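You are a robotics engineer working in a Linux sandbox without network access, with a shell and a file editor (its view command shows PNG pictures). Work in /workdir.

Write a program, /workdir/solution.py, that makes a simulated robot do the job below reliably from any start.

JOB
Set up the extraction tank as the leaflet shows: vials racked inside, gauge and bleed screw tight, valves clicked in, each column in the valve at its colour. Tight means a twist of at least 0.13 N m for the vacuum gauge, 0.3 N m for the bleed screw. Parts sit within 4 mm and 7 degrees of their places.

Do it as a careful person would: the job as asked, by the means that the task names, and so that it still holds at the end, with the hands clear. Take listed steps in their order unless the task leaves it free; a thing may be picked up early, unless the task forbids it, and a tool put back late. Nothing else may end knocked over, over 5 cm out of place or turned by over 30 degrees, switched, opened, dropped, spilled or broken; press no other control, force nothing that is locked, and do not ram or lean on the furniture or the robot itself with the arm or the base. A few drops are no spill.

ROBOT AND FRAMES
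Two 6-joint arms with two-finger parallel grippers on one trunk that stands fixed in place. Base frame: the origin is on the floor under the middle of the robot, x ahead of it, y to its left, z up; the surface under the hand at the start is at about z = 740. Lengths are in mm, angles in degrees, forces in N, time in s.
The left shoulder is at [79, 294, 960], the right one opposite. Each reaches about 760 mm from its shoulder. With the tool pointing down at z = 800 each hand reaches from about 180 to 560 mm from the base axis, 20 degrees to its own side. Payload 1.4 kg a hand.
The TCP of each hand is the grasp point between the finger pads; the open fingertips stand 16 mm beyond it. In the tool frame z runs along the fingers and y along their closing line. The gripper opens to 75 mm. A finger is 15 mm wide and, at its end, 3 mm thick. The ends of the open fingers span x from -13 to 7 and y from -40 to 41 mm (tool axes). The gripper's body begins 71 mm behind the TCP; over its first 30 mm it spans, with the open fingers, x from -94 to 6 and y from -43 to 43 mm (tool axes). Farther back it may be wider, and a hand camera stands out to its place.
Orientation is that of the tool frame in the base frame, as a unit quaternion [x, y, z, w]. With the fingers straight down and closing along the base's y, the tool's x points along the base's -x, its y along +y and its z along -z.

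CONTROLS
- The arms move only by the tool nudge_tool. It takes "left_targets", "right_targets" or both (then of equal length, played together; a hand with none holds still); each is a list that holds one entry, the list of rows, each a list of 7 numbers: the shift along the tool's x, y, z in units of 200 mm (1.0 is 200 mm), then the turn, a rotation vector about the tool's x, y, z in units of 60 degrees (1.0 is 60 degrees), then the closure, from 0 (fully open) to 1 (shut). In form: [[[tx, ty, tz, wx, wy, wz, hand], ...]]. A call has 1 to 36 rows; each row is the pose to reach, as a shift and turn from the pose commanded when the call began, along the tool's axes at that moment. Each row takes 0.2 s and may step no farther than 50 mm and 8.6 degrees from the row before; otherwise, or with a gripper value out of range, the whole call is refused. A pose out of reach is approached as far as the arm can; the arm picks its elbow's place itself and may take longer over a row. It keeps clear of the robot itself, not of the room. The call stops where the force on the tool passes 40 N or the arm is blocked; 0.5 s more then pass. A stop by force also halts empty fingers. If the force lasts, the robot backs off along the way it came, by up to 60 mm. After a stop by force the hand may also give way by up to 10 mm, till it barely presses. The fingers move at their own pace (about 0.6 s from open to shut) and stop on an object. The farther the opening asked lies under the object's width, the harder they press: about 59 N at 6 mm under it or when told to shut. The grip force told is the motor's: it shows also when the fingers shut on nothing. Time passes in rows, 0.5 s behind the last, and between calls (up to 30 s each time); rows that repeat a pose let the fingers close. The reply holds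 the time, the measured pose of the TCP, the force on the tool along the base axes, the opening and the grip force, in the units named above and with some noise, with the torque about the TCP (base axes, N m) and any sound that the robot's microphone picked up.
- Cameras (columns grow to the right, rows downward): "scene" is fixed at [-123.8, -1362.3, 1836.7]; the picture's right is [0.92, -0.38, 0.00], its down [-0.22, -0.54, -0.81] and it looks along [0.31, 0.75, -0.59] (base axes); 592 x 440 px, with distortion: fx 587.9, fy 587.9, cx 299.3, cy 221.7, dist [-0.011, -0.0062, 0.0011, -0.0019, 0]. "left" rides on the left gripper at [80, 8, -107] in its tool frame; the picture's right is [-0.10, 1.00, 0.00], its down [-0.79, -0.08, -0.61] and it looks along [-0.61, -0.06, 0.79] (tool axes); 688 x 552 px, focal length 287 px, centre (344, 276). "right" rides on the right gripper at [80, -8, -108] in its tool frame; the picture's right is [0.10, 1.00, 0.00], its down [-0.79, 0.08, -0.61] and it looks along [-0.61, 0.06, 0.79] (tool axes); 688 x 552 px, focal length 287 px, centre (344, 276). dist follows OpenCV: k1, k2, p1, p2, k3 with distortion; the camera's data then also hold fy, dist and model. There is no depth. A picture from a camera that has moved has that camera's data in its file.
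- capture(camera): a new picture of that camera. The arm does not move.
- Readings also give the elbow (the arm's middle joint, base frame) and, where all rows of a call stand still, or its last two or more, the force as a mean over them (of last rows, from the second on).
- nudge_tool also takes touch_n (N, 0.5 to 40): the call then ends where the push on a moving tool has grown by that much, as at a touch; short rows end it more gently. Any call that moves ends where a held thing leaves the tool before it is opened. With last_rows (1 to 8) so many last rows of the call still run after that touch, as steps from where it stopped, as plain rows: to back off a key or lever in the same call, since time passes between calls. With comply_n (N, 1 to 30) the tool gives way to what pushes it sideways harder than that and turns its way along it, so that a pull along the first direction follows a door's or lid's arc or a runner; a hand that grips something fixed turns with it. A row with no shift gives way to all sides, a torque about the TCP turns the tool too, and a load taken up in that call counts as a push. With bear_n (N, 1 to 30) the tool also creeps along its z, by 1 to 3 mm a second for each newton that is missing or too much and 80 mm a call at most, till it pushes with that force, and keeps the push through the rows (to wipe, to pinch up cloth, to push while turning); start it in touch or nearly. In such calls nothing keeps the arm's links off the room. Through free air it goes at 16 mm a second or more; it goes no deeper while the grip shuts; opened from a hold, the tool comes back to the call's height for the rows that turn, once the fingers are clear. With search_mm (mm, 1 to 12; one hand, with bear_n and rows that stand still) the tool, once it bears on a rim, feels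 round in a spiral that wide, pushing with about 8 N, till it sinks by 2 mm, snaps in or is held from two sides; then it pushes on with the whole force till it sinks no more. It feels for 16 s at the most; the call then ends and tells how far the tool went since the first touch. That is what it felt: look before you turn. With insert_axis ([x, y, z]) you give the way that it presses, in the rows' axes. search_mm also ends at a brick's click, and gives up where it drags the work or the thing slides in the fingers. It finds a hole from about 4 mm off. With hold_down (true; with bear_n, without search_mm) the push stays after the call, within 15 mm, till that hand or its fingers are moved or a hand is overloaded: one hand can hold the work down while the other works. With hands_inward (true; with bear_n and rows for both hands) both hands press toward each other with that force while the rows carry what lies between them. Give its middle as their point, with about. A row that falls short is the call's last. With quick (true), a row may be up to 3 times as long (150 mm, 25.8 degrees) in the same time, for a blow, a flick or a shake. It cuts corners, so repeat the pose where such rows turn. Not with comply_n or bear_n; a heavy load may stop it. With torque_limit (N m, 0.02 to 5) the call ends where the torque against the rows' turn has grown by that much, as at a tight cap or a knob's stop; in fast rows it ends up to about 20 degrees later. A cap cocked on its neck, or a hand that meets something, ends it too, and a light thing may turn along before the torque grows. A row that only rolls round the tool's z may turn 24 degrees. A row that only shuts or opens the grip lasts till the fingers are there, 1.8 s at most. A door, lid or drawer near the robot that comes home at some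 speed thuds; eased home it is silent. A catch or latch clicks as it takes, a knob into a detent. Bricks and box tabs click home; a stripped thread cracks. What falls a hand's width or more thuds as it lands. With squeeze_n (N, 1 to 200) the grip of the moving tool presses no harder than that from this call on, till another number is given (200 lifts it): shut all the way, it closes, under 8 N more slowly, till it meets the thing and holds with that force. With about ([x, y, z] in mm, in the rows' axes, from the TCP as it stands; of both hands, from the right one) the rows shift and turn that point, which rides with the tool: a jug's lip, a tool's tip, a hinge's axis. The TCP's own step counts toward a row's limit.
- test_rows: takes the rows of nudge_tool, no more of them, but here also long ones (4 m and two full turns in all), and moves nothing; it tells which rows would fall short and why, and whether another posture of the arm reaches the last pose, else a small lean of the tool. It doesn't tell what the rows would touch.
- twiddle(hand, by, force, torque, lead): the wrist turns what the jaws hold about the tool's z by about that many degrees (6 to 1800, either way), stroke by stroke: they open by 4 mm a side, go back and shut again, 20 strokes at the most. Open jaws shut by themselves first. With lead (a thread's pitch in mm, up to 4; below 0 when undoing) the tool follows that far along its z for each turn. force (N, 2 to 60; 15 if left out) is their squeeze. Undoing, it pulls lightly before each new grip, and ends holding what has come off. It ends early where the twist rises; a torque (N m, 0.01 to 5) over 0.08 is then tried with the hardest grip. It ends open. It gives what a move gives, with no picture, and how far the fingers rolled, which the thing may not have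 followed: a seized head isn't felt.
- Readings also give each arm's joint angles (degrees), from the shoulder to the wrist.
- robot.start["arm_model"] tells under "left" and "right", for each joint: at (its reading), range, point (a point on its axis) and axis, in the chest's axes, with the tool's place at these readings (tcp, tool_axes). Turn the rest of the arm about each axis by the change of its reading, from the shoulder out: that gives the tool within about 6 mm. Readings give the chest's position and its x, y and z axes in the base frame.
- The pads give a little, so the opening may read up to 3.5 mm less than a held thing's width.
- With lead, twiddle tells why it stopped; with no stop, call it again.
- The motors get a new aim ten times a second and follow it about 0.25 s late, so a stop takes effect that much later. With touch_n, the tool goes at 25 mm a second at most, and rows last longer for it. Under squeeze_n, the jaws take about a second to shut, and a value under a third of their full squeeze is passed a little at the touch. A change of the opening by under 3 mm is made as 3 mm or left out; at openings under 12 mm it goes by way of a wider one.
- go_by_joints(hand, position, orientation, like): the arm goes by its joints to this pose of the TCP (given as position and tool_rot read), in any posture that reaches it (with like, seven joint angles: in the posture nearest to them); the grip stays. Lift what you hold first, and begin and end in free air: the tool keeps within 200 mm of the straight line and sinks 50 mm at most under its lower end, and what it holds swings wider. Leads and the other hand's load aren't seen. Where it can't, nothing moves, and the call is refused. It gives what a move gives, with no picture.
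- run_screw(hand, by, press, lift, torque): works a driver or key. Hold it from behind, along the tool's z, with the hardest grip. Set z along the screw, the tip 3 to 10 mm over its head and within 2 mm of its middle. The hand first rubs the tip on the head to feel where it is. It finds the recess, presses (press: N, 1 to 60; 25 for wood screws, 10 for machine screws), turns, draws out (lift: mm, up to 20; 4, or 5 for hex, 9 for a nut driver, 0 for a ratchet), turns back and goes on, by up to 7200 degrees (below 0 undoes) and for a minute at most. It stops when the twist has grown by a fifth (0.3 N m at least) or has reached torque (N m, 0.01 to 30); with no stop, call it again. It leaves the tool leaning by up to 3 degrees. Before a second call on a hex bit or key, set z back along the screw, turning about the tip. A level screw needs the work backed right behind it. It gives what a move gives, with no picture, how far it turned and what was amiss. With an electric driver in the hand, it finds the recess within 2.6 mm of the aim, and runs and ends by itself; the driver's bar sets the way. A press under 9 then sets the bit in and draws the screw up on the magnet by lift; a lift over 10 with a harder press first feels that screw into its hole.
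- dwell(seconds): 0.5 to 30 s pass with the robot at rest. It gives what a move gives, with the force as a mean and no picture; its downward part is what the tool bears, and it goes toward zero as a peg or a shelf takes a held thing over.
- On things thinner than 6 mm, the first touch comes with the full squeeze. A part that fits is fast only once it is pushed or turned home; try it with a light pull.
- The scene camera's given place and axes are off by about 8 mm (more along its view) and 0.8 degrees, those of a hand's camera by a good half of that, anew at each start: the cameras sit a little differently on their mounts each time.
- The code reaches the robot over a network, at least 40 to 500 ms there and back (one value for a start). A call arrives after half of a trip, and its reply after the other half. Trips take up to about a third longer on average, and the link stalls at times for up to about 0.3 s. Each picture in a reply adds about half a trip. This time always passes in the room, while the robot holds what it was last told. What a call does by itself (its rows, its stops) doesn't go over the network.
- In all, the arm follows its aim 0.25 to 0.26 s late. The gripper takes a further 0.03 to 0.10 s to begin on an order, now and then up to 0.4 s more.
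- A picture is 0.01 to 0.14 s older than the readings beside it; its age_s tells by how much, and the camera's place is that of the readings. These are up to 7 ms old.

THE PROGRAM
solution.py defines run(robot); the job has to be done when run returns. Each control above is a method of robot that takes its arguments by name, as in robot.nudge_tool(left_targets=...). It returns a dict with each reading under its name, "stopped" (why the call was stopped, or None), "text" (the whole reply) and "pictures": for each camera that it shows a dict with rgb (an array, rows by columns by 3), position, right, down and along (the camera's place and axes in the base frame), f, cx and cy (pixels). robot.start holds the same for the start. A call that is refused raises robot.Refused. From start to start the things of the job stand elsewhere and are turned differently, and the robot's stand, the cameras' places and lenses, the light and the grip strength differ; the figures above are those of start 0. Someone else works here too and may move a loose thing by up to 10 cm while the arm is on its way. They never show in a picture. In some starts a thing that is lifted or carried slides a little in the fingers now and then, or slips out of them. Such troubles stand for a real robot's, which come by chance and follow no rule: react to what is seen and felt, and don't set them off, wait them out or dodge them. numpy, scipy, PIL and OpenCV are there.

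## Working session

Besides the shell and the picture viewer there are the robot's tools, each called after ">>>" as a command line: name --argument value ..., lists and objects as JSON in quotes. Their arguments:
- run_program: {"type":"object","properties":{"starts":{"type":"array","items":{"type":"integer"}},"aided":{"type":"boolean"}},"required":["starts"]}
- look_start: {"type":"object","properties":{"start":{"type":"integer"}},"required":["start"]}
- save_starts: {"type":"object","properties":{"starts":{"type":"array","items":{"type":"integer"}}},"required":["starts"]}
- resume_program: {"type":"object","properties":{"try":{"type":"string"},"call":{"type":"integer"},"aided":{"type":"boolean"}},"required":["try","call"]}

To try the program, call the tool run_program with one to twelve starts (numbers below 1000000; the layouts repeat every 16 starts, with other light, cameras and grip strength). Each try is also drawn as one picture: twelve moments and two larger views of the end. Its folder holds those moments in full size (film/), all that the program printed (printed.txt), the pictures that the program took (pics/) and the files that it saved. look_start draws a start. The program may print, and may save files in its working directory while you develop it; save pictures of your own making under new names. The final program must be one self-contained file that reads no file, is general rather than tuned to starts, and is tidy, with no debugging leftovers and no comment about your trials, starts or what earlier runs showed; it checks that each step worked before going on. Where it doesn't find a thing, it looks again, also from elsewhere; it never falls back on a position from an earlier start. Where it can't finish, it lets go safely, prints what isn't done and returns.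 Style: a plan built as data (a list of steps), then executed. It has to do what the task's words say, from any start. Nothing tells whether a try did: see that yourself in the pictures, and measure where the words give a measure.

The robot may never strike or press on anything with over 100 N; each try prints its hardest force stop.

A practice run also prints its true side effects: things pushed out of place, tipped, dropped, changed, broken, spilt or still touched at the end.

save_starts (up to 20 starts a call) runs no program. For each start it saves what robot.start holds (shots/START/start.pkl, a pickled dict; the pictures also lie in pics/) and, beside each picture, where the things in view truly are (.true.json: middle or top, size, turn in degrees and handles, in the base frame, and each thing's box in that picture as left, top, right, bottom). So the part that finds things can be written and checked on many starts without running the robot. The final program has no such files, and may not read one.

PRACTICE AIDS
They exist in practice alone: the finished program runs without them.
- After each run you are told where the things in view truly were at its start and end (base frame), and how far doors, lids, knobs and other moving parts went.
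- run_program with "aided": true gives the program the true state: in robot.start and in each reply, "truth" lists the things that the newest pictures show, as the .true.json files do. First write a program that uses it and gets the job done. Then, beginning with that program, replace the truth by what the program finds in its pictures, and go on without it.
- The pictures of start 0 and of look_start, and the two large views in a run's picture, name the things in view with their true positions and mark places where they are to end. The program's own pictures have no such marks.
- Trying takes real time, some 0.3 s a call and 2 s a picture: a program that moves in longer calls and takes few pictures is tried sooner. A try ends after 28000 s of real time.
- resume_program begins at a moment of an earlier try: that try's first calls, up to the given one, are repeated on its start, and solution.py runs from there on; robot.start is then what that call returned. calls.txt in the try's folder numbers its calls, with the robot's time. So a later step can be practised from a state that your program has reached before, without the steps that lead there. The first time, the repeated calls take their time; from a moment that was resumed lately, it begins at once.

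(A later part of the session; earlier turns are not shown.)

```bash
cd /workdir; cat src/f_eyes.py
```

```text
# ---------------------------------------------------------------- looking

PARTS = {"lid": 1, "rack": 1, "tank": 1, "strip": 2, "tray": 1, "vial": 5, "gauge": 1, "screw": 1, "valve": 5,
         **dict.fromkeys(COLOURS, 1)}
SIGHT = np.array([-0.34, 0.0, 0.94])              # a line of sight that passes under the fingers, in the tool frame

EVERYWHERE = [[-np.inf] * 2, [np.inf] * 2]
SWINGS = [0, -8, 8, -16, 16, -24, 24]             # degrees by which a long thing may have swung between the pads

# Looks for the left hand, mirrored for the right: where to (the later ones from the lid), yaw, pitch and height of the hand.
FIRST_LOOKS = [((450, 50), -22, 8, 230), ((350, 60), -55, 0, 230), ((520, 40), -20, 25, 230), ((430, -60), -45, 10, 230),
               ((430, 200), 0, 10, 230)]
ROUND_LOOKS = [((-60, 265), 0, 10, 165), ((105, 255), -15, 20, 160), ((20, 160), -60, 20, 165), ((-60, 290), 35, 15, 170),
               ((20, 70), -5, 30, 180)]
EXTRA_LOOKS = [((150, 170), -10, 30, 160), ((-150, 170), -70, 5, 160), ((0, 230), -100, 10, 160), ((60, 340), 20, 25, 180),
               ((-110, 330), 70, 10, 170), ((-130, 0), -30, 5, 160), ((130, 0), -35, 35, 170)]


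class Eyes:
    """Takes pictures and keeps the belief in step with them."""

    def __init__(self, body, belief, arms):
        self.body, self.belief, self.arms = body, belief, arms
        self.parts = {kind: [belief.add(kind) for _ in range(count)] for kind, count in PARTS.items()}
        self.random = np.random.default_rng(0)

    def snap(self, hand):
        picture = self.body.robot.capture(camera=hand.name)["pictures"][hand.name]
        return View(self.belief, hand, picture, self.body.readings())

    def vantage(self, hand, target, yaw, pitch, height):
        """A posture from which a point is well in view, as near to the asked one as the arm gets."""
        R = tool((0, 0, 0), yaw, pitch)[:3, :3]
        place, sight = target - R @ hand.camera.local[:3, 3], R @ SIGHT
        place += sight * (BENCH + height - place[2]) / sight[2]
        easy = hand.chain.points[0] + 300 * unit((target - hand.chain.points[0]) * [1, 1, 0])
        easy = np.array([max(easy[0], 300), easy[1], 950])
        room = Room(self.belief, hand)
        for share in np.linspace(0, 1, 25):
            q = hand.solve(frame(place + share * (easy - place), R))
            if q is not None and hand.leeway(q) > 3 and room.passage(q, FULL_OPENING) > 15:
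                return q
        return None

    def views_of(self, hand, looks, origin=(0, 0, 0)):
        """Pictures from a list of looks that is given for the left hand."""
        for (x, y), yaw, pitch, height in looks:
            self.arms.park(self.belief.other(hand))
            target = np.array([origin[0] + x, origin[1] + hand.side * y, max(origin[2], BENCH + 10)])
            q = self.vantage(hand, target, hand.side * yaw, pitch, height)
            if q is not None:
                self.arms.travel(hand, q, None if hand.held else FULL_OPENING)
                yield self.snap(hand)

    def absorb(self, view, doubt=None, moving=True):
        """Fits all known things that a picture shows; gives the share of each one's edges that is there."""
        belief, camera, shares = self.belief, view.hand.camera, {}
        belief.advance(view.readings)
        for thing in sorted(belief.known(), key=lambda thing: -thing.shape.radius):
            if norm(thing.middle() - camera.pose()[:3, 3]) > (600 if thing.big else 420):
                continue
            wide = belief.doubt(thing, camera) + spread(1.5, 0.4 if thing.big else 2) if doubt is None else doubt
            fit = Fit(view, thing, thing.pose(), wide, belief.scene(thing))
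            if thing is view.hand.held and (fit.support < 0.75 or belief.surprise(fit) > 20):
                fit = self.fit_slid(view, fit)
            if fit.amount > (25 if thing.big else 8):
                behind_glass = thing.root().kind == "tank" and thing.kind in ("rack", "vial")
                shares[thing] = fit.support + 0.15 * behind_glass
                if fit.support > 0.55:
                    jolted = belief.surprise(fit) > 30
                    if moving and thing.parent is None:
                        belief.loosen(thing, resting_doubt(thing, 2 if jolted else 0.1, 0.3), thing.middle())
                    elif moving and jolted and fit.support > 0.65:
                        belief.loosen(thing, seated_doubt(thing, 1.5), thing.middle())
                    if belief.surprise(fit) < 40:
                        belief.update(fit)
        return shares

    def fit_slid(self, view, fit):
        """Tries whether a held thing has slid or swung in the fingers; gives the fit to go by."""
        belief, thing, cov = self.belief, fit.thing, self.belief.cov.copy()
        pads, closing = view.hand.pose()[:3, 3], view.hand.pose()[:3, 1]
        surprising = fit.support > 0.72 and belief.surprise(fit) > 20
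        belief.loosen(thing, spread([5, 1, 5], [4, 4, 2]) if thing.big else grip_doubt(5, 12), pads)
        doubt = fit.doubt + belief.doubt(thing, view.hand.camera)
        swung = [twisted(thing.pose(), np.r_[0, 0, 0, np.radians(angle) * closing], pads) for angle in (SWINGS if thing.big else [0])]
        slid = max((Fit(view, thing, T, doubt, belief.scene(thing)) for T in swung), key=lambda fit: fit.support)
        # A slide along the line of sight hardly shows, so it takes more proof.
        unseen = abs(slid.moved[:3] @ unit(thing.middle() - fit.eye[:3, 3])) * (not thing.big)
        if surprising or slid.support > max(0.7 - 0.1 * thing.big, fit.support + 0.1 + 0.015 * unseen):
            belief.loosen(thing, grip_doubt(0, 12 * thing.big), pads)
            return max(fit, slid, key=lambda fit: fit.support)
        belief.cov = cov
        return fit

    def check_ends(self, view, thing):
        """From afar a valve, a column or the screw looks much the same end for end; tries which way round it is."""
        belief, (_, margin, least), flip = self.belief, ENDS[thing.kind], end_for_end(thing.kind)
        doubt = belief.doubt(thing, view.hand.camera) + spread(1.5, 3)
        same, flipped = (Fit(view, thing, thing.pose() @ T, doubt, belief.scene(thing)) for T in (np.eye(4), flip))
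        surplus = flipped.support - same.support - margin
        if surplus > 0 and flipped.support > 0.72 - 0.4 * surplus and min(same.amount, flipped.amount) > least:
            thing.local = thing.local @ flip
            belief.reset(thing, 0.0)
            belief.loosen(thing, spread(1.5, 3), thing.middle())

    def slide_of(self, views, thing, mover, axis, slides):
        """How far some pictures show a thing to have slid with a mover; it is tried at several slides along an axis."""
        belief, start, along, rated = self.belief, mover.local, np.r_[axis, 0, 0, 0], [(0.45, 0.0)]
        scatter = spread(1.5, 0.4 + 2 * axis[2]) + 5.5 ** 2 * np.outer(along, along)
        for slide in slides:
            mover.local, fits = shifted(start, slide * axis), []
            for view in views:
                belief.advance(view.readings)
                fits.append(Fit(view, thing, thing.pose(), belief.doubt(thing, view.hand.camera) + scatter, belief.scene(thing)))
            amounts, supports, moves = np.array([(fit.amount, fit.support, fit.moved @ along) for fit in fits]).T
            if amounts.sum() > (25 if thing.big else 12) and supports.any():
                rated.append((np.average(supports, weights=amounts) - 0.07 * (slide != 0),
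                              slide + np.average(moves, weights=amounts * supports)))
        mover.local = start
        return max(rated)[1]

    def has_come_along(self, hand, host):
        """Whether a host has been drawn up by the thing that was to be lifted out of it."""
        return self.slide_of([self.snap(hand)], host, host, UP, range(0, 60, 12)) > 6

    def slide(self, views, thing):
        """A long thing pushed along its length looks much the same, and so does a vial at any height in its hole.

        Gives what has moved in such a way and by how much, or None."""
        if thing.big:
            axis = unit(thing.pose()[:3, 0] * [1, 1, 0])
            slide = self.slide_of(views, thing, thing.root(), axis, SLOTS)
            return (thing.root(), slide * axis) if abs(slide) > 8 else None
        if thing.kind == "vial" and thing.parent is not None:
            bottom = 5 - thing.local[2, 3]
            slide = max(bottom, self.slide_of(views, thing, thing, UP, [mm for mm in range(-36, 48, 12) if mm > bottom - 8]))
            return (thing, slide * UP) if abs(slide) > (5 if len(views) > 1 else 11) else None
        return None

    def look(self, hand, wanted=None):
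        if hand.held:
            self.belief.loosen(hand.held, grip_doubt(0.6, 1.2), hand.pose()[:3, 3])
        view = self.snap(hand)
        if wanted is not None and self.slide([view], wanted):
            return {wanted: 0.0}
        for thing in self.belief.known():
            loose = thing.parent is None and is_reversible(thing.kind, thing.pose()) if thing.kind in COLOURS else not thing.fast
            if thing.kind in ENDS and loose and norm(thing.middle() - view.eye()[:3, 3]) < 230:
                self.check_ends(view, thing)
        shares = self.absorb(view)
        for thing, share in shares.items():
            thing.misses = thing.misses + 1 if share < 0.3 else 0
        return shares

    def side_look(self, hand, place):
        """Has the other hand look from the side at what a hand holds over a place."""
        belief, seer, foot = self.belief, self.belief.other(hand), hand.held.pose()[:3, 3]
        points, own = np.array([place + 2 * UP, foot + 3 * UP, hand.held.middle()]), unit(foot - hand.camera.pose()[:3, 3])
        scene, options = belief.scene(hand.held), []
        for yaw, pitch in product(range(-110, 31, 20), (20, 42)):
            q = self.vantage(seer, foot, seer.side * yaw, pitch, foot[2] - BENCH + 125 - pitch)
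            if q is not None:
                eye = seer.forward(q)[0] @ seer.camera.local
                rays, way = unit(points - eye[:3, 3]), norm(foot - eye[:3, 3])
                hidden = cast(scene + [(seer.shape, seer.forward(q)[0])], eye[:3, 3], rays)[0] < way - 25
                if not hidden[1] and (rays @ eye[:3, 2] > 0.8).all():
                    options.append((norm(cross(own, rays[1])) * norm(rays[1, :2]) / way / (1 + hidden.sum()), q))
        if options:
            self.arms.travel(seer, max(options, key=lambda option: option[0])[1], FULL_OPENING)
            belief.loosen(hand.held, grip_doubt(0.8, 1.5), hand.pose()[:3, 3])
            self.look(seer)
            self.arms.park(seer)

    def nearest_hand(self, place):
        """The hand on the side of a place, unless that one is holding something."""
        hand = self.belief.hands["left" if place[1] > 0 else "right"]
        return self.belief.other(hand) if hand.held else hand

    def circle(self, hand, thing, place=None):
        """Pictures of a thing, or of a place on it, from the three sides with the nearest and most open view."""
        place, options, views = thing.middle() if place is None else place, [], []
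        self.arms.park(self.belief.other(hand))
        points, scene = apply(thing.pose(), thing.shape.extremes), [] if thing.big else self.belief.scene(thing, hand)
        points = (points + thing.middle()) / 2
        for yaw in (0, -55, 55, -100, 100, -145, 145):
            q = self.vantage(hand, place, heading(place - hand.chain.points[0]) + yaw, 15 if yaw else 10, place[2] - BENCH + 140)
            if q is not None:
                eye = hand.forward(q)[0] @ hand.camera.local
                way, askance = norm(place - eye[:3, 3]), np.degrees(np.arccos(unit(place - eye[:3, 3]) @ eye[:3, 2]))
                hidden = np.mean(cast(scene, eye[:3, 3], unit(points - eye[:3, 3]))[0] < np.linalg.norm(points - eye[:3, 3], axis=1) - 3)
                options.append((way / 100 + 2 * hidden + max(0, askance - 25) / 8 + abs(yaw) / 200, yaw, q))
        for _, _, q in sorted(sorted(options, key=lambda option: option[0])[:3], key=lambda option: option[1]):
            self.arms.travel(hand, q, None if hand.held else FULL_OPENING)
            views.append(self.snap(hand))
        return views

    def sights(self, views, **options):
        """Takes in some pictures; gives for each the shares of the things that it shows."""
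        sights = [self.absorb(view, **options) for view in views]
        self.arms.sync()
        return sights

    def review(self, wanted):
        """Looks for any loose thing that the last pictures have failed to show, and for a wanted one if it is lost."""
        for thing in self.belief.known():
            if thing.misses > 1 and thing.parent is None and thing is not wanted:
                self.relocate(thing, far=False)
        if wanted.local is None:
            self.comb(wanted, self.belief.hands["right"])
        elif wanted.root().lost:
            self.relocate(wanted.root())

    def relocate(self, thing, hand=None, far=True):
        """Looks for a thing that may not be where it is believed to be: first close by, then all over the bench."""
        belief, last = self.belief, thing.middle()
        hand, thing.misses = hand or self.nearest_hand(last), 0
        views, doubted = self.circle(hand, thing), not thing.lost
        if doubted and (slide := self.slide(views, thing)):
            mover, shift = slide
            belief.put(mover, shifted(mover.pose(), shift), resting_doubt(mover, 4) if mover.big else seated_doubt(mover, 2), mover.parent)
        sights = self.sights(views)
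        if doubted and not is_shown(thing, sights) and thing.parent is not None:
            if is_shown(thing.root(), sights) or is_shown(thing.parent, sights):
                belief.loosen(thing, seated_doubt(thing, 4), last)
            else:
                self.relocate(thing.root(), hand)
                views = self.circle(hand, thing)
            sights = self.sights(views)
        if thing.lost or not is_shown(thing, sights):
            belief.lose(thing)
            before = thing.local
            found = self.seek(thing, views, within(last[:2] + [[-130], [130]])) and self.bears_out(thing, views)
            if far and not found:
                self.comb(thing, hand)
            elif not found:
                thing.local = before
                thing.lost = not (thing.big and doubted)
        self.arms.sync()

    def comb(self, thing, hand):
        """Looks for a lost thing all over the job's part of the bench."""
        belief, views, phantoms = self.belief, [], []
        origin = np.r_[self.random.uniform(-40, 40, 2) + [belief.area[:, 0].mean(), self.parts["lid"][0].middle()[1]], 0]
        for (looks, farther), seer in product(((ROUND_LOOKS, 0), (EXTRA_LOOKS, 50)), (hand, belief.other(hand))):
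            for view in self.views_of(seer, looks, origin):
                self.absorb(view)
                views = views[-9:] + [view]
            for _ in range(2):
                if not self.seek(thing, views, within(belief.area + [[-130, -130 - farther], [60 + farther, 130 + farther]], phantoms)):
                    break
                phantoms.append(thing.middle()[:2])
                if self.bears_out(thing, views):
                    return
        self.arms.sync()
        raise Trouble("the %s is nowhere to be seen" % thing.name)

    def bears_out(self, thing, views):
        """Whether close pictures, which are added to some others, show a thing that was found in those; if not, it is lost again."""
        belief = self.belief
        self.sights(views, moving=False)
        close = self.circle(self.nearest_hand(thing.middle()), thing)
        views += close
        if not is_shown(thing, self.sights(close)):
            belief.lose(thing)
            self.seek(thing, close, within(thing.middle()[:2] + [[-30], [30]]))
            if not is_shown(thing, self.sights(close, moving=False), 0.68):
                belief.lose(thing)
                return False
        if belief.area is not None:
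            belief.area = np.sort(np.vstack([belief.area, thing.middle()[:2]]), 0)[[0, -1]]
        return True

    def seek(self, thing, views, zone):
        """Looks in some pictures for a lost thing: by what it carries, in its seat, on the bench and on top of other things."""
        belief, seat = self.belief, thing.goal
        load = [other for other in belief.things if other.big and other.parent is thing]
        if load:
            top = max(load, key=lambda other: other.local[2, 3])
            for seen in Search(belief, views, Relief([], top.pose()[2, 3] - BENCH)).find({top.kind: 1}, zone, True):
                T = min((seen.local @ frame(R=spin(angle)) for angle in (0, 180)), key=lambda T: gap(T, top.pose())[1])
                T = T @ inverse(top.local)
                belief.put(thing, frame([*T[:2, 3], BENCH], spin(heading(T[:3, 0]))), spread([4, 4, 0.3], [0.15, 0.15, 1.5]))
            return not thing.lost
        if seat and seat.host and not seat.host.root().lost:
            search, mouth = Search(belief, views), seat_frame(seat)[2, 3] + seat.depth
            seen, support = max((search.verify(thing.kind, shifted(seat_frame(seat), height * UP), mouth - BENCH)
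                                 for height in (0, seat.slack - 2)), key=lambda pair: pair[1])
            if support > 0.55 - 0.12 * thing.big and is_in(seen, seat._replace(slack=seat.slack + 5)):
                belief.put(thing, seen.local, seated_doubt(thing, 2), seat.host)
                thing.sunk_to = mouth
                return True
        thing.fast = False
        return not self.find([thing], views, zone, (None, Relief(belief.known())))

    def find(self, things, views, zone, reliefs=(None,)):
        """Looks in some pictures for things that are lost; gives those that stay so."""
        for thorough, relief in product((False, True), reliefs):
            kinds = [thing.kind for thing in things]
            wanted = {kind: kinds.count(kind) for kind in kinds}
            for seen in Search(self.belief, views, relief).find(wanted, zone, thorough) if kinds else ():
                thing = min((thing for thing in things if thing.kind == seen.kind),
                            key=lambda thing: 0 if thing.local is None else norm(thing.middle() - seen.middle()))
                self.belief.put(thing, seen.local, resting_doubt(seen, 4))
                thing.sunk_to = seen.sunk_to
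                things = [thing for thing in things if thing.lost]
        return things

    def register(self, hand):
        """Finds the lid with one hand's camera, and from it the gross errors of that arm."""
        belief, lid = self.belief, self.parts["lid"][0]
        for view in self.views_of(hand, FIRST_LOOKS):
            self.fit_fingers(view)
            known, lid.lost = not lid.lost, True
            found = Search(belief, [view]).candidates("lid", 2, within_reach)
            lid.lost = not known
            belief.advance(view.readings)
            for score, T, _ in found[:1]:
                along = np.r_[unit(T[:3, 3] - view.eye()[:3, 3]), 0, 0, 0]
                fit = Fit(view, lid, T, spread(3, 3.5) + 15 ** 2 * np.outer(along, along), belief.scene(lid))
                if fit.support > (0.55 if score > 0.26 else 0.78) and fit.amount > 60:
                    if not known:
                        belief.put(lid, T, spread([30, 30, 0.3], [0.15, 0.15, 10]))
                    belief.update(fit)
                    return view
        raise Trouble("the lid is nowhere to be seen")

    def fit_fingers(self, view):
        hand = view.hand
        self.belief.advance(view.readings)
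        fit = FingerFit(view, hand, hand.pose(), self.belief.doubt(hand, hand.camera), [])
        if fit.support > 0.7:
            self.belief.update(fit)

    def replay(self, views):
        """Estimates everything anew from the same pictures, now that more is known to be in them."""
        belief = self.belief
        belief.forget_arms()
        for thing in belief.known():
            belief.put(thing, thing.local, resting_doubt(thing, 8))
        for hand in belief.hands.values():
            for view in [view for view in views if view.hand is hand][:2]:
                self.fit_fingers(view)
        return self.sights(views, doubt=spread(2.5, 1), moving=False)

    def survey(self):
        """Finds all parts, and the errors of the arms."""
        belief, lid, views, phantoms = self.belief, self.parts["lid"][0], [], []
        hands = sorted(belief.hands.values(), key=lambda hand: hand.side)
        for looks in (ROUND_LOOKS, EXTRA_LOOKS, []):
            for hand in hands:
                if looks is ROUND_LOOKS:
                    views.append(self.register(hand))
                for view in self.views_of(hand, looks, lid.middle()):
                    views.append(view)
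                    self.absorb(view, moving=False)
            for big in (True, True, False):
                if wanted := [thing for thing in belief.things if thing.lost and thing.big == big]:
                    box = extent(thing for thing in belief.known() if thing.big) + [[-150, -200], [40, 200]]
                    self.find(wanted, views, within(EVERYWHERE if big else box, phantoms))
                    sights = self.replay(views)
                    doubtful = [thing for thing in wanted if not thing.lost and not is_shown(thing, sights, 0.7)]
                    if not big:
                        belief.area = area_of([thing for thing in belief.known() if thing not in doubtful])
                    for thing in doubtful:
                        if not self.bears_out(thing, views):
                            phantoms.append(thing.middle()[:2])
                            belief.forget(thing)
            if not any(thing.lost for thing in belief.things):
                break
        belief.edge = self.front_edge(views)
        belief.area[0, 0] = max(belief.area[0, 0], belief.edge)

    def front_edge(self, views):
        """The x of the bench's edge, a line before the parts that all pictures show at the same place; else that of the parts."""
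        (front, right), (_, left) = self.belief.area
        x, y = np.meshgrid(np.arange(front - 110, front + 25), np.arange(right, left, 3), indexing="ij")
        hits = seen = 0
        for view in views:
            pixels, local = view.project(view.eye(), np.dstack([x, y, 0 * x + BENCH]))
            covered = cv2.dilate(np.isfinite(self.belief.rendering(view)[0]).astype(np.float32), np.ones((3, 3)))
            bare = view.inside(pixels) & (local[..., 2] > 30) & (sample(covered, (pixels + 0.5) / COARSE - 0.5) < 0.5)
            bare = cv2.erode(bare.astype(np.float32), np.ones((9, 9)))
            tones = cv2.GaussianBlur(np.log(sample(view.image, pixels) + 0.05), (0, 0), 3, sigmaY=1.5)
            steps = np.linalg.norm(np.gradient(tones, axis=0), axis=2)
            peaks = steps >= np.maximum(cv2.dilate(steps, np.ones((15, 1))), 0.008)
            hits, seen = hits + bare * cv2.dilate(peaks.astype(np.float32), np.ones((5, 1))), seen + bare
        lines = [(0.5, front)]
        for slope in np.linspace(-0.04, 0.04, 17):
            rows = np.clip(np.round(x - x[0] + slope * (y - y.mean())).astype(int), 0, len(x) - 1)
            shares = np.take_along_axis(hits, rows, 0).sum(1) / (np.take_along_axis(seen, rows, 0).sum(1) + 60)
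            lines.append((shares.max(), x[shares.argmax(), 0] + 200 * abs(slope)))
        return max(lines)[1]


def is_shown(thing, sights, least=0.55):
    """Whether the best two of some pictures bear out where a thing is believed to be."""
    shares = sorted(shares[thing] for shares in sights if thing in shares)
    return bool(shares) and np.mean(shares[-2:]) > least


def extent(things):
    corners = np.vstack([apply(thing.pose(), thing.shape.extremes)[:, :2] for thing in things])
    return np.array([corners.min(0), corners.max(0)])


def area_of(things):
    """The part of the bench that some things take up; a holder's end, which is easily mistaken, doesn't count toward its front."""
    area = extent(things)
    area[0, 0] = extent(thing for thing in things if thing.kind not in HOLDERS)[0, 0]
    return area


def grip_doubt(mm, degrees):
    """A held thing slides between the pads and turns about their closing line."""
    return spread([mm, 0.05 * mm, mm], [0.12 * degrees, degrees, 0.12 * degrees])


def seated_doubt(thing, mm):
    return spread(mm, 70 * mm / (thing.shape.radius + 15))


def within(box, but=()):
    """A zone to search in: a box, less the surroundings of some places."""
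    return lambda places: (within_reach(places) & ((places > box[0]) & (places < box[1])).all(1)
                           & (np.linalg.norm(places[:, None] - [(0, 0), *but], axis=2).min(1) > 20))
```

```bash
cd /workdir; cat dev/t_sv.py; cat dev/st.py; cat dev/dry.py; cat dev/head.py
```

```text
from rep import *
for run in sys.argv[1:]:
    B,eyes,V=offline_survey(run); print(run,compare(B,int(run.split('start')[1])),[t.middle()[:2].round() for t in B.known() if t.kind=='strip'],[t.kind for t in eyes.doubts],B.area.ravel().round())
"""job_at(run, step): the present source with the belief of an earlier run at a step"""
import sys,pickle,glob,os
sys.path.insert(0,'/workdir/dev')
src=''.join(open(f).read() for f in sorted(glob.glob('/workdir/src/*.py')))
open('/tmp/all2.py','w').write(src); os.chdir('/tmp'); exec(compile(src,'/tmp/all2.py','exec')); exec(compile(open('/workdir/dev/head.py').read(),'head','exec')); LOG=sys.stdout; print=_print
class Fake:
    def __init__(s,st): s.start=st
def job_at(run,part):
    S=[s for n,s in pickle.load(open(f'/workdir/runs/{run}/states.pkl','rb')) if part in n][0]
    job=Job(Fake(pickle.load(open(f'/workdir/runs/{run}/calls.pkl','rb'))[0])); restore(job,S); return job
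"""dry run of the plan on a saved world: ideal arms, no pictures. args: S or S:seed (a loose thing is moved now and then)"""
import sys,pickle,glob,os
src=''.join(open(f).read() for f in sorted(glob.glob('/workdir/src/*.py')))
open('/tmp/all.py','w').write(src); os.chdir('/tmp'); exec(compile(src,'/tmp/all.py','exec'))
WIDTH=[0]
def follow(self,paths,wrenches=None,slop=0,**o):
    for n,p in paths.items():
        d=self.drives[n]; d.q=d.aim=d.motors=np.array(p[-1]); d.opening=WIDTH[0] if d.closure>=1 else 75*(1-d.closure)
        d.torque=np.array([0,0,.2+(TURNS.pop() if 'torque_limit' in o and TURNS else 'torque_limit' in o)])
        assert d.q.shape==(6,)
    return True
TURNS=[]
Body.follow=follow
Body.send=lambda s,aims,**o:follow(s,aims)
Body.take=lambda s,r:r
Eyes.look=lambda s,h,*a,**k:{}
Eyes.snap=lambda s,h:None
Eyes.has_come_along=lambda *a:False
Eyes.slide=lambda *a:None
Eyes.absorb=lambda s,v,*a,**k:{t:1 for t in s.belief.known()}
_g=Hands.shut
def shut(s,h,t,g,*a,**k): WIDTH[0]=g.width; return _g(s,h,t,g,*a,**k)
Hands.shut=shut
_p=Hands.press
def press(s,h,pushes): _p(s,h,pushes); s.body.snaps+=len(pushes)>1
Hands.press=press
_d=Hands.draw
def draw(s,*a,**k): WIDTH[0]=7; return _d(s,*a,**k)
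Hands.draw=draw
_t=Hands.screw_down
def screw_down(s,t,seat,tq): TURNS[:]=[0,0]; h=_t(s,t,seat,tq); t.local=seat.frame; return h
Hands.screw_down=screw_down
EDGE=[0]
def scatter(B,t,rnd,far=100):
    "someone moves a loose thing"
    T=t.pose(); others=[o for o in B.known() if o is not t]
    for _ in range(200):
        a=rnd.uniform(0,6.3); d=rnd.uniform(40,far)*np.array([np.cos(a),np.sin(a),0]); N=turned(T,t.middle(),rnd.uniform(-1,1)*(15 if t.big else 180)); N=shifted(N,d)
        if t.sunk_to>BENCH+5 and not t.big: return
        c=apply(N,t.shape.cloud)
        if c[:,0].min()>EDGE[0]+10 and c[:,0].max()<720 and all(o.shape.distance(apply(inverse(o.pose()),c)).min()>6 for o in others): t.local=N; say('SCATTER',t.kind,t.middle()); return
def survey(self):
    B=self.belief; W=pickle.load(open(f'/workdir/dev/world{S}.pkl','rb'))
    for t,(k,T,sunk,lost) in zip(B.things[2:],W['things']):
        if not lost: B.put(t,T,spread(1,1)); t.sunk_to=sunk
    for n,(e,c) in W['hands'].items(): B.hands[n].errors=e
    EDGE[0]=self.parts['tank'][0].local[0,3]-335
    if SEED:
        rnd=np.random.default_rng(SEED*100+S)
        for t in B.known():
            if t.kind in('valve','gauge','screw',*COLOURS) and rnd.random()<.5: scatter(B,t,rnd)
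        for h in B.hands.values(): h.errors[:6]=np.radians(rnd.normal(size=6)*[.7,.7,.7,2.2,1.3,1.8])
    if os.environ.get('FLIP'):
        k=os.environ['FLIP']; t=self.parts[k][0]; t.local=t.local@frame([0,0,2*t.shape.centre[2]],np.diag([1.,-1,-1]))
    if os.environ.get('NOM'):
        for h in B.hands.values(): h.errors[14]+=float(os.environ['NOM'])
    B.area=area_of(B.known()); B.edge={1:297,5:303,7:305,11:302,15:304,0:239,6:241,9:243,10:252}.get(S,B.area[0,0]); B.area[0,0]=max(B.area[0,0],B.edge)
Eyes.survey=survey
exec(compile(open('/workdir/dev/head.py').read(),'/workdir/dev/head.py','exec'))
class Fake:
    Refused=KeyError
    def __init__(s,st): s.start=st
    def __getattr__(s,n): return lambda **k:dict(text='',stopped=None)
for A in sys.argv[1:]:
    S,SEED=map(int,(A+':0').split(':')[:2])
    LOG=open(f'/tmp/dry{A}.txt','w'); _print('==',A,flush=True); execute(Fake(pickle.load(open(f'/workdir/shots/{S}/start.pkl','rb'))),PLAN[:13] if os.environ.get('FLIP') else PLAN)

# ======== development only
import pickle, time, sys, traceback, re
np.set_printoptions(precision=1,suppress=True,linewidth=190)
LOG=open('log.txt','w'); REC=[None]; LOOKS=[]; TRUTH=[]; STATES=[]
def say(*a): print('%4d %5.0f'%(len(REC[0].calls),REC[0].clock) if REC[0] else '',*a,file=LOG,flush=True)
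class Recorder:
    """keeps every call and reply, so that a run can be replayed offline"""
    def __init__(s,robot): s.r=robot; s.start=robot.start; s.Refused=robot.Refused; s.calls=[]; s.npic=0; s.clock=0; REC[0]=s
    def __getattr__(s,name):
        def call(**k):
            if s.clock>min(LIMIT,T0[0]+STEP_LIMIT): raise Overtime()
            try: r=getattr(s.r,name)(**k)
            except s.r.Refused as e: s.calls.append((name,k,str(e))); say('REFUSED',name,e); raise
            small=r
            if r.get('pictures'): small={**r,'pictures':{n:{**p,'rgb':s.npic} for n,p in r['pictures'].items()}}
            s.calls.append((name,k,small)); s.npic+=name=='capture'; s.clock=r.get('clock',s.clock)
            if r.get('truth'): TRUTH[:]=r['truth']
            if name not in('capture','test_rows'):
                t=' | '.join(l for l in r['text'].split('\n') if l.strip() and not l.startswith(('stops so','hardest')) and ('reach' in l or not re.match(r'(clock|left|right|chest)[ _:]',l)))
                if t or r['stopped']: say('     <%s>'%name,r['stopped'] or '',t[:400])
            return r
        return call
    def save(s):
        pickle.dump((dict(s.start),s.calls),open('calls.pkl','wb')); pickle.dump(LOOKS,open('looks.pkl','wb')); pickle.dump(STATES,open('states.pkl','wb'))
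def dump(belief):
    return dict(things=[(t.kind,None if t.local is None else t.pose(),t.sunk_to,t.lost) for t in belief.things if t.shape],area=belief.area,
                hands={n:(h.errors,h.camera.local) for n,h in belief.hands.items()})
def state(job):
    B=job.belief; idx=lambda t:None if t is None else t.name if isinstance(t,Hand) else B.things.index(t)
    return dict(call=len(REC[0].calls),things=[(t.kind,t.local,idx(t.parent),t.lost,t.sunk_to,t.fast,t.goal and tuple(t.goal._replace(host=idx(t.goal.host)))) for t in B.things],area=B.area,edge=B.edge,cov=B.cov.astype(np.float32),
                hands={n:dict(errors=h.errors,grey=h.grey,held=idx(h.held),gripped=h.gripped,drive={k:np.copy(v) for k,v in vars(h.drive).items() if k not in('chain','name')}) for n,h in B.hands.items()})
def restore(job,S):
    B=job.belief; get=lambda i:None if i is None else B.hands[i] if isinstance(i,str) else B.things[i]
    for t,(k,local,parent,lost,sunk,fast,goal) in zip(B.things,S['things']): t.local,t.parent,t.lost,t.sunk_to,t.fast,t.goal=local,get(parent),lost,sunk,fast,goal and Seat(get(goal[0]),*goal[1:])
    B.area,B.cov=S['area'],S['cov'].astype(float); B.edge=S.get('edge',B.area[0,0])
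    for n,h in B.hands.items():
        d=S['hands'][n]; h.errors,h.grey,h.held,h.gripped=d['errors'],d['grey'],get(d['held']),d['gripped']
        for k,v in d['drive'].items(): setattr(h.drive,k,v if v.ndim else v.item())
        h.q,h.opening=h.drive.q,h.drive.opening
def true(name):
    return [(t['centre'],t['yaw'],t['tilt']) for t in TRUTH if name in t['name']]
def which(robot):
    S={0:-123.8,1:343.5,2:180.3,3:-171.7,4:141.2,5:171.1,6:-85.6,7:166.2,8:221.7,9:230.7,10:51.,11:19.2,12:-40.2,13:57.6,14:71.9,15:260.1}
    return min(S,key=lambda k:abs(S[k]-robot.start['pictures']['scene']['position'][0]))
def trace(cls,name,after=None,before=None):
    if not hasattr(cls,name): return
    f=getattr(cls,name)
    def g(self,*a,**k):
        b=before(self,*a,**k) if before else None
        r=f(self,*a,**k)
        if after:
            t=after(self,r,b,*a,**k)
            if t: say(*t)
        return r
    setattr(cls,name,g)
def rel(t,seat):
    return t.pose()[:3,3]-seat_frame(seat)[:3,3], 'lean %.1f'%offset_from(t,seat)[2]
def posed(T): return '(%d %d %d y%.0f p%.0f)'%(*T[:3,3],heading(T[:3,1])-90,np.degrees(np.arctan2(T[:3,2]@cross(T[:3,1],UP),-T[2,2])))
def alpha(g): return np.degrees(np.arctan2(g.frame[0,2],-g.frame[2,2]))
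def _look(s,r,b,hand,*a,**k):
    LOOKS.append(dict(call=len(REC[0].calls),eye=hand.camera.pose(),things=[(t.kind,t.pose(),r.get(t)) for t in s.belief.known()]))
    held=[h.held for h in s.belief.hands.values() if h.held]
    o=['  look',hand.name[0],' '.join('%s%.2f'%(t.kind[:3],v) for t,v in r.items() if v<.6 or t in held)]
    if held and b is not None: o+=['shift',held[0].local[:3,3]-b[:3,3],'%.1fdeg'%gap(held[0].local,b)[1]]
    return o
trace(Eyes,'look',_look,lambda s,hand,*a,**k:next((h.held.local for h in s.belief.hands.values() if h.held),None))
trace(Eyes,'side_look',lambda s,r,b,h,p:['  side look',b,'->',off(h),'lean %.1f'%offset_from(h.held,SEAT[0])[2]],lambda s,h,p:off(h))
trace(Eyes,'relocate',lambda s,r,b,t,*a,**k:['  RELOCATED' if t.lost or b is None or norm(b-t.middle())>4 else '  stays',t.kind,b,'->',t.middle(),'axis',t.pose()[:3,2],'LOST'*bool(t.lost),t.parent and t.parent.kind],lambda s,t,*a,**k:(say('  relocate',t.kind),None if t.local is None else t.middle())[1])
trace(Eyes,'slide',lambda s,r,b,v,t:r and ['  SLID',t.kind,len(v),r[1]])
trace(Eyes,'bears_out',lambda s,r,b,t,v:['  found' if r else '  PHANTOM',t.kind,t.middle()])
trace(Eyes,'comb',None,lambda s,t,*a:say('  COMB',t.kind))
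_shown=is_shown
def is_shown(t,sights,*a):
    r=_shown(t,sights,*a)
    if not r: say('  not shown',t.kind,t.middle(),[round(sh[t],2) for sh in sights if t in sh])
    return r
trace(Planner,'plan',lambda s,r,b,seat,*a,**k:[' plan',s.thing.kind,s.thing.middle(),'axis',s.thing.pose()[:3,2]]+([r[1].name,'a%.0f w%.0f'%(alpha(r[2]),r[2].width),apply(r[2].frame,PADS),'cost %.1f'%r[0],'' if r[3] is seat else 'STOP %s %s'%(seat_frame(r[3])[:3,3],r[3].host and r[3].host.kind)] if r else ['NO PLAN'])+['TIGHT'*(s.tight<0),'%.1fs'%(time.process_time()-b)],lambda *a,**k:time.process_time())
trace(Hands,'upright_grip',lambda s,r,b,t,*a:[' upright',t.kind,r[0].name,'a%.0f'%alpha(r[1]),apply(r[1].frame,PADS)])
trace(Hands,'straddle',lambda s,r,b,h,t,g,*a,**k:['  straddle',posed(r.frame),'err',(h.pose()-r.frame)[:3,3],'open %.0f'%r.opening] if r else ['  MOVED',t.kind])
trace(Hands,'grasp',lambda s,r,b,h,t,g,*a,**k:r and ['  grasp %.1f/%.1f %.0fN'%(h.opening,g.width,h.drive.grip_force)])
trace(Hands,'carry',lambda s,r,b,h,seat,*a,**k:['  carry',posed(h.pose()),'open %.1f'%h.opening,*rel(h.held,seat)])
SEAT=[None]
trace(Hands,'carry',None,lambda s,h,seat:SEAT.__setitem__(0,seat))
trace(Hands,'grasp',lambda s,r,b,h,t,g:r and t.kind=='valve' and t.goal and abs(h.source.frame[2,2])>.9 and ['  axis before',h.source.frame[:3,2]*57])
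trace(Hands,'click',None,lambda s,h,t,g,seat:SEAT.__setitem__(0,seat))
def off(h):
    T=seat_frame(SEAT[0]); return h.held.pose()[:3,3]-T[:3,3]
trace(Hands,'lower',lambda s,r,b,h,g,*a,**k:['   lower',b,'->',off(h),'F',h.drive.force],lambda s,h,g,*a,**k:off(h))
trace(Hands,'bear',lambda s,r,b,h,f0,f1:f1 and h.held and ['    push %.0f'%f1,off(h),'F',h.drive.force,'lean %.1f'%offset_from(h.held,SEAT[0])[2]])
trace(Hands,'swing',lambda s,r,b,h,T,c,a0,a1,n=0,*a,**k:n and ['   swing %.0f..%.0f'%(a0,a1),r,'at %.0f'%np.degrees(angle_about(UP,T[:3,1],h.pose()[:3,1])),'ft %.2f'%h.drive.torque[2],'err',(h.pose()-turned(T,c,a1))[:3,3],'o %.1f %.0fN'%(h.opening,h.drive.grip_force)])
trace(Eyes,'front_edge',lambda s,r,b,v:['  bench at %.0f, parts from %.0f'%(r,s.belief.area[0,0])])
trace(Hands,'has_entered',lambda s,r,b,h,seat,*a,**k:['  entered' if r else '  NOT ENTERED',*rel(h.held,seat),'fast'*bool(h.held.fast)])
trace(Hands,'transfer',lambda s,r,b,h,t,g,seat:[' put' if r else ' NOT PUT',t.kind,*rel(t,seat)])
trace(Hands,'tighten',lambda s,r,b,t,seat:[' tightened',t.kind,*rel(t,seat)])
trace(Hands,'abandon',None,lambda s,h:say('  ABANDON',h.held.kind))
trace(Hands,'draw',lambda s,r,b,t,g,*a,**k:[' drawn',b,'->',t.pose()[:3,3],'goal',g[:3,3],'yaw %.1f'%heading(t.pose()[:3,0])],lambda s,t,*a,**k:t.pose()[:3,3])
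trace(Eyes,'check_ends',lambda s,r,b,v,t:b@t.pose()[:3,2]<0 and ['  FLIPPED',t.kind,t.middle()],lambda s,v,t:t.pose()[:3,2])
trace(Eyes,'has_come_along',lambda s,r,b,*a:r and ['  CAME ALONG'])
trace(Hands,'sink',lambda s,r,b,h,*a:['   sink',b,'->',off(h),'F',h.drive.force],lambda s,h,*a:off(h))
LIMIT=3400; STEP_LIMIT=750; T0=[0]
class Overtime(BaseException): pass
def execute(robot,plan,S=None):
    robot=Recorder(robot); job=Job(robot); failed=0
    if S: restore(job,S)
    try:
        for step in plan:
            say('STEP',step[0]); T0[0]=robot.clock; STATES.append((step[0],state(job)))
            if not perform(job,*step):
                STATES.append(('failed',state(job))); print('FAILED',step[0]); failed+=1
                break
            if step[1] is Job.survey: pickle.dump(dump(job.belief),open('survey.pkl','wb')); say('lost',[t.kind for t in job.belief.things if t.lost])
            robot.save()
        perform(job,'clear',Job.stand_clear)
        for t in job.belief.known():
            if t.parent is not None: say('final',t.kind,t.local[:3,3],t.local[:3,2]*57)
    except (Exception,Overtime): say(traceback.format_exc()); print(traceback.format_exc()[-300:])
    finally: robot.save(); _print('clock %.0f pics %d cpu %.0f'%(robot.clock,robot.npic,time.process_time()))
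def run(robot): execute(robot,PLAN)
_print=print
def print(*a,**k):
    if 'file' not in k: say('PRINT',*a)
    if 'file' not in k and sys.exc_info()[0] not in(None,Trouble,Overtime): say('BUG',traceback.format_exc())
    _print(*a,**k)
```

```bash
cd /workdir; cat src/i_job.py
```

```text
# ---------------------------------------------------------------- the job

HANDY = 400                                       # where the tank is best worked on, ahead of the robot
NEAREST = 222                                     # any nearer, and the robot's body hinders the hands at the rack or the lid


class Job:
    """The steps of the leaflet. Each one looks at what is done already, so it can be run again."""

    def __init__(self, robot):
        self.body = Body(robot)
        self.belief = Belief(self.body, robot.start["pictures"])
        self.arms = Arms(self.body, self.belief)
        self.eyes = Eyes(self.body, self.belief, self.arms)
        self.hands = Hands(self.body, self.belief, self.arms, self.eyes)
        self.parts = self.eyes.parts
        self.tank, self.rack, self.lid = (self.parts[kind][0] for kind in ("tank", "rack", "lid"))

    def survey(self):
        if self.belief.edge is None:
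            self.eyes.survey()
        for thing in (self.tank, self.rack):
            self.eyes.review(thing)

    def berth(self, thing, wanted, sliding, stuck):
        """The frame nearest to a wanted x that a long thing can take, and the small parts that are in its way."""
        start, others = thing.pose(), [other for other in self.belief.known() if other.parent is None and other is not thing]
        outline = Shape(brick(thing.shape.half[0], thing.shape.half[1], (-10, 200), "black"))
        clouds = [apply(other.pose(), other.shape.cloud) for other in others]
        fixed = np.array([other.big or other in stuck for other in others])
        R = spin(90 * np.sign(start[1, 0]))
        best = abs(start[0, 3] - wanted) - 8, start, []
        for aside in range(-40, 41, 5):
            for x in np.linspace(wanted, start[0, 3], int(abs(start[0, 3] - wanted) / 3) + 1):
                if abs(x - wanted) > best[0]:
                    break
                goal = frame([x, start[1, 3] + aside, BENCH], R)
                way = [inverse(blend(start, goal, s)) for s in (np.linspace(0.3, 1, 4) if sliding else [1])]
                touched = np.array([min(outline.distance(apply(T, cloud)).min() for T in way) for cloud in clouds]) < 6 + 2 * sliding
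                if not (touched & fixed).any():
                    cost = abs(x - wanted) + 0.15 * abs(aside) + 15 * touched.sum()
                    if cost < best[0]:
                        best = cost, goal, [other for other, hit in zip(others, touched) if hit]
                    break
        return best[1:]

    def lane(self, places):
        return np.abs(places[:, 1] - self.tank.middle()[1]) < 200

    def draw_tank(self, farthest):
        """Makes room in front of the tank and slides it toward the robot; the foremost part gives way only for a farthest x."""
        self.eyes.review(self.tank)
        row = [thing for thing in (self.rack, self.lid) if thing.parent is None and thing.middle()[0] < self.tank.middle()[0]]
        row = sorted(row, key=lambda thing: thing.middle()[0]) + [self.tank]
        gaps = [a.shape.half[1] + b.shape.half[1] + 10 for a, b in zip(row, row[1:])]
        wanted = np.clip(row[0].middle()[0] + sum(gaps) if gaps else HANDY, HANDY, farthest)
        if self.tank.pose()[0, 3] < wanted + 20:
            return
        stuck = []
        for k, thing in enumerate(row):
            for _ in range(7):
                self.eyes.review(thing)
                now, front = thing.pose()[0, 3], self.belief.edge + 0.55 * thing.shape.half[1]
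                goal, in_the_way = self.berth(thing, max(min(now, wanted - sum(gaps[k:])), front, NEAREST), thing is self.tank, stuck)
                if abs(now - goal[0, 3]) < 10:
                    break
                if in_the_way:
                    stuck += [other for other in in_the_way
                              if not (self.lane(other.middle()[None])[0] and self.hands.put_aside(other, self.lane, self.port(0)))]
                elif thing is self.tank:
                    self.hands.draw(thing, goal)
                else:
                    self.hands.move(thing, Seat(None, goal, 8))

    def in_tank(self, thing, height, depth, slack):
        """Sees to it that the rack or the lid is in the tank, whichever way round it lies now."""
        self.eyes.review(thing)
        flipped = thing.pose()[:3, 0] @ self.tank.pose()[:3, 0] < 0
        self.hands.bring(thing, Seat(self.tank, frame([0, 0, height], spin(180 * flipped)), depth, slack))

    def from_left(self, k):
        """The number of the port that is the kth from the robot's left."""
        return k if self.lid.pose()[1, 0] < 0 else len(SLOTS) - 1 - k

    def port(self, k):
        return Seat(self.lid, frame([SLOTS[self.from_left(k)], 0, 15.6]), 10, 8.8, "snap")

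    def bring_one(self, kind, seat):
        """Sees to it that one of several like things is in a seat, taking the handiest that can be got."""
        def bother(thing):
            if thing.lost:
                return np.inf
            if thing.fast or thing.parent is seat.host:
                return 0
            return thing.middle()[0] + 300 * (thing.pose()[2, 2] < 0.9) + 100 * len(thing.failed)

        free = [thing for thing in self.parts[kind] if thing.goal is None or gap(thing.goal.frame, seat.frame)[0] < 1]
        for thing in free:
            thing.goal = None
        *first, last = sorted(free, key=bother)[:2]
        for thing in first:
            try:
                return self.hands.bring(thing, seat)
            except Trouble as trouble:
                if thing.parent is seat.host:
                    raise
                print("Taking another %s, since %s." % (kind, trouble))
                thing.goal = None
                self.hands.recover()
        self.hands.bring(last, seat)

    def set_rack(self):
        self.in_tank(self.rack, 13.5, 80, 5.5)

    def rack_vial(self, k):
        self.bring_one("vial", Seat(self.rack, frame([SLOTS[k], 0, 5]), 46.7, 4))

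    def set_lid(self):
        self.in_tank(self.lid, 88.5, 6, 3.3)

    def screw_on(self, kind, x, slack):
        thing, seat = self.parts[kind][0], Seat(self.lid, frame([x, 0, 26]), 11, slack, "thread")
        self.set_lid()
        self.hands.bring(thing, seat)
        self.hands.tighten(thing, seat)

    def click_valve(self, k):
        self.set_lid()
        self.bring_one("valve", self.port(k))

    def set_column(self, k):
        self.set_lid()
        k = self.from_left(k)
        self.hands.bring(self.parts[COLOURS[k]][0], Seat(self.lid, frame([SLOTS[k], 0, 38.6]), 9, 4.5))

    def inspect(self, *kinds):
        """Looks the tank over from several sides, and puts right what isn't in its place."""
        for _ in range(3):
            place = apply(self.tank.pose(), 100 * UP)
            views = self.eyes.circle(self.eyes.nearest_hand(place), self.tank, place)
            sights = self.eyes.sights(views)
            amiss = [thing for kind in kinds for thing in self.parts[kind]
                     if not (is_seated(thing, thing.goal) and is_shown(thing, sights)) or self.eyes.slide(views, thing)]
            for thing in amiss:
                self.eyes.relocate(thing)
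            amiss = [thing for thing in amiss if not is_seated(thing, thing.goal)]
            if not amiss:
                return
            for thing in amiss:
                self.hands.bring(thing, thing.goal)
        raise Trouble("the %s doesn't stay in its place" % amiss[0].name)

    def stand_clear(self):
        self.hands.recover()
        for hand in self.belief.hands.values():
            self.arms.park(hand)


PLAN = [
    ("finding the parts", Job.survey),
    ("drawing the tank within reach", Job.draw_tank, 470),
    ("the rack in the tank", Job.set_rack),
    ("drawing the tank nearer", Job.draw_tank, HANDY),
    *[("vial %d in the rack" % (k + 1), Job.rack_vial, k) for k in range(5)],
    ("checking the vials", Job.inspect, "rack", "vial"),
    ("the lid on the tank", Job.set_lid),
    ("the vacuum gauge screwed tight", Job.screw_on, "gauge", -STUD, 7),
    ("the bleed screw screwed tight", Job.screw_on, "screw", STUD, 11),
    *[("valve %d clicked in" % (k + 1), Job.click_valve, k) for k in range(5)],
    *[("column %d in its valve" % (k + 1), Job.set_column, k) for k in range(5)],
    ("checking the lid and the columns", Job.inspect, "lid", *COLOURS),
]


def perform(job, words, action, *arguments):
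    """Runs a step, up to three times, whatever goes wrong in it; says whether it has worked."""
    for _ in range(3):
        try:
            job.hands.recover()
            action(job, *arguments)
            return True
        except Exception as trouble:
            print("Trouble with %s: %s." % (words, trouble))
    return False


def run(robot):
    job = Job(robot)
    done = next((k for k, step in enumerate(PLAN) if not perform(job, *step)), len(PLAN))
    perform(job, "standing clear", Job.stand_clear)
    if done < len(PLAN):
        print("Not done: %s." % "; ".join(step[0] for step in PLAN[done:]))
    else:
        print("The tank is set up.")
```

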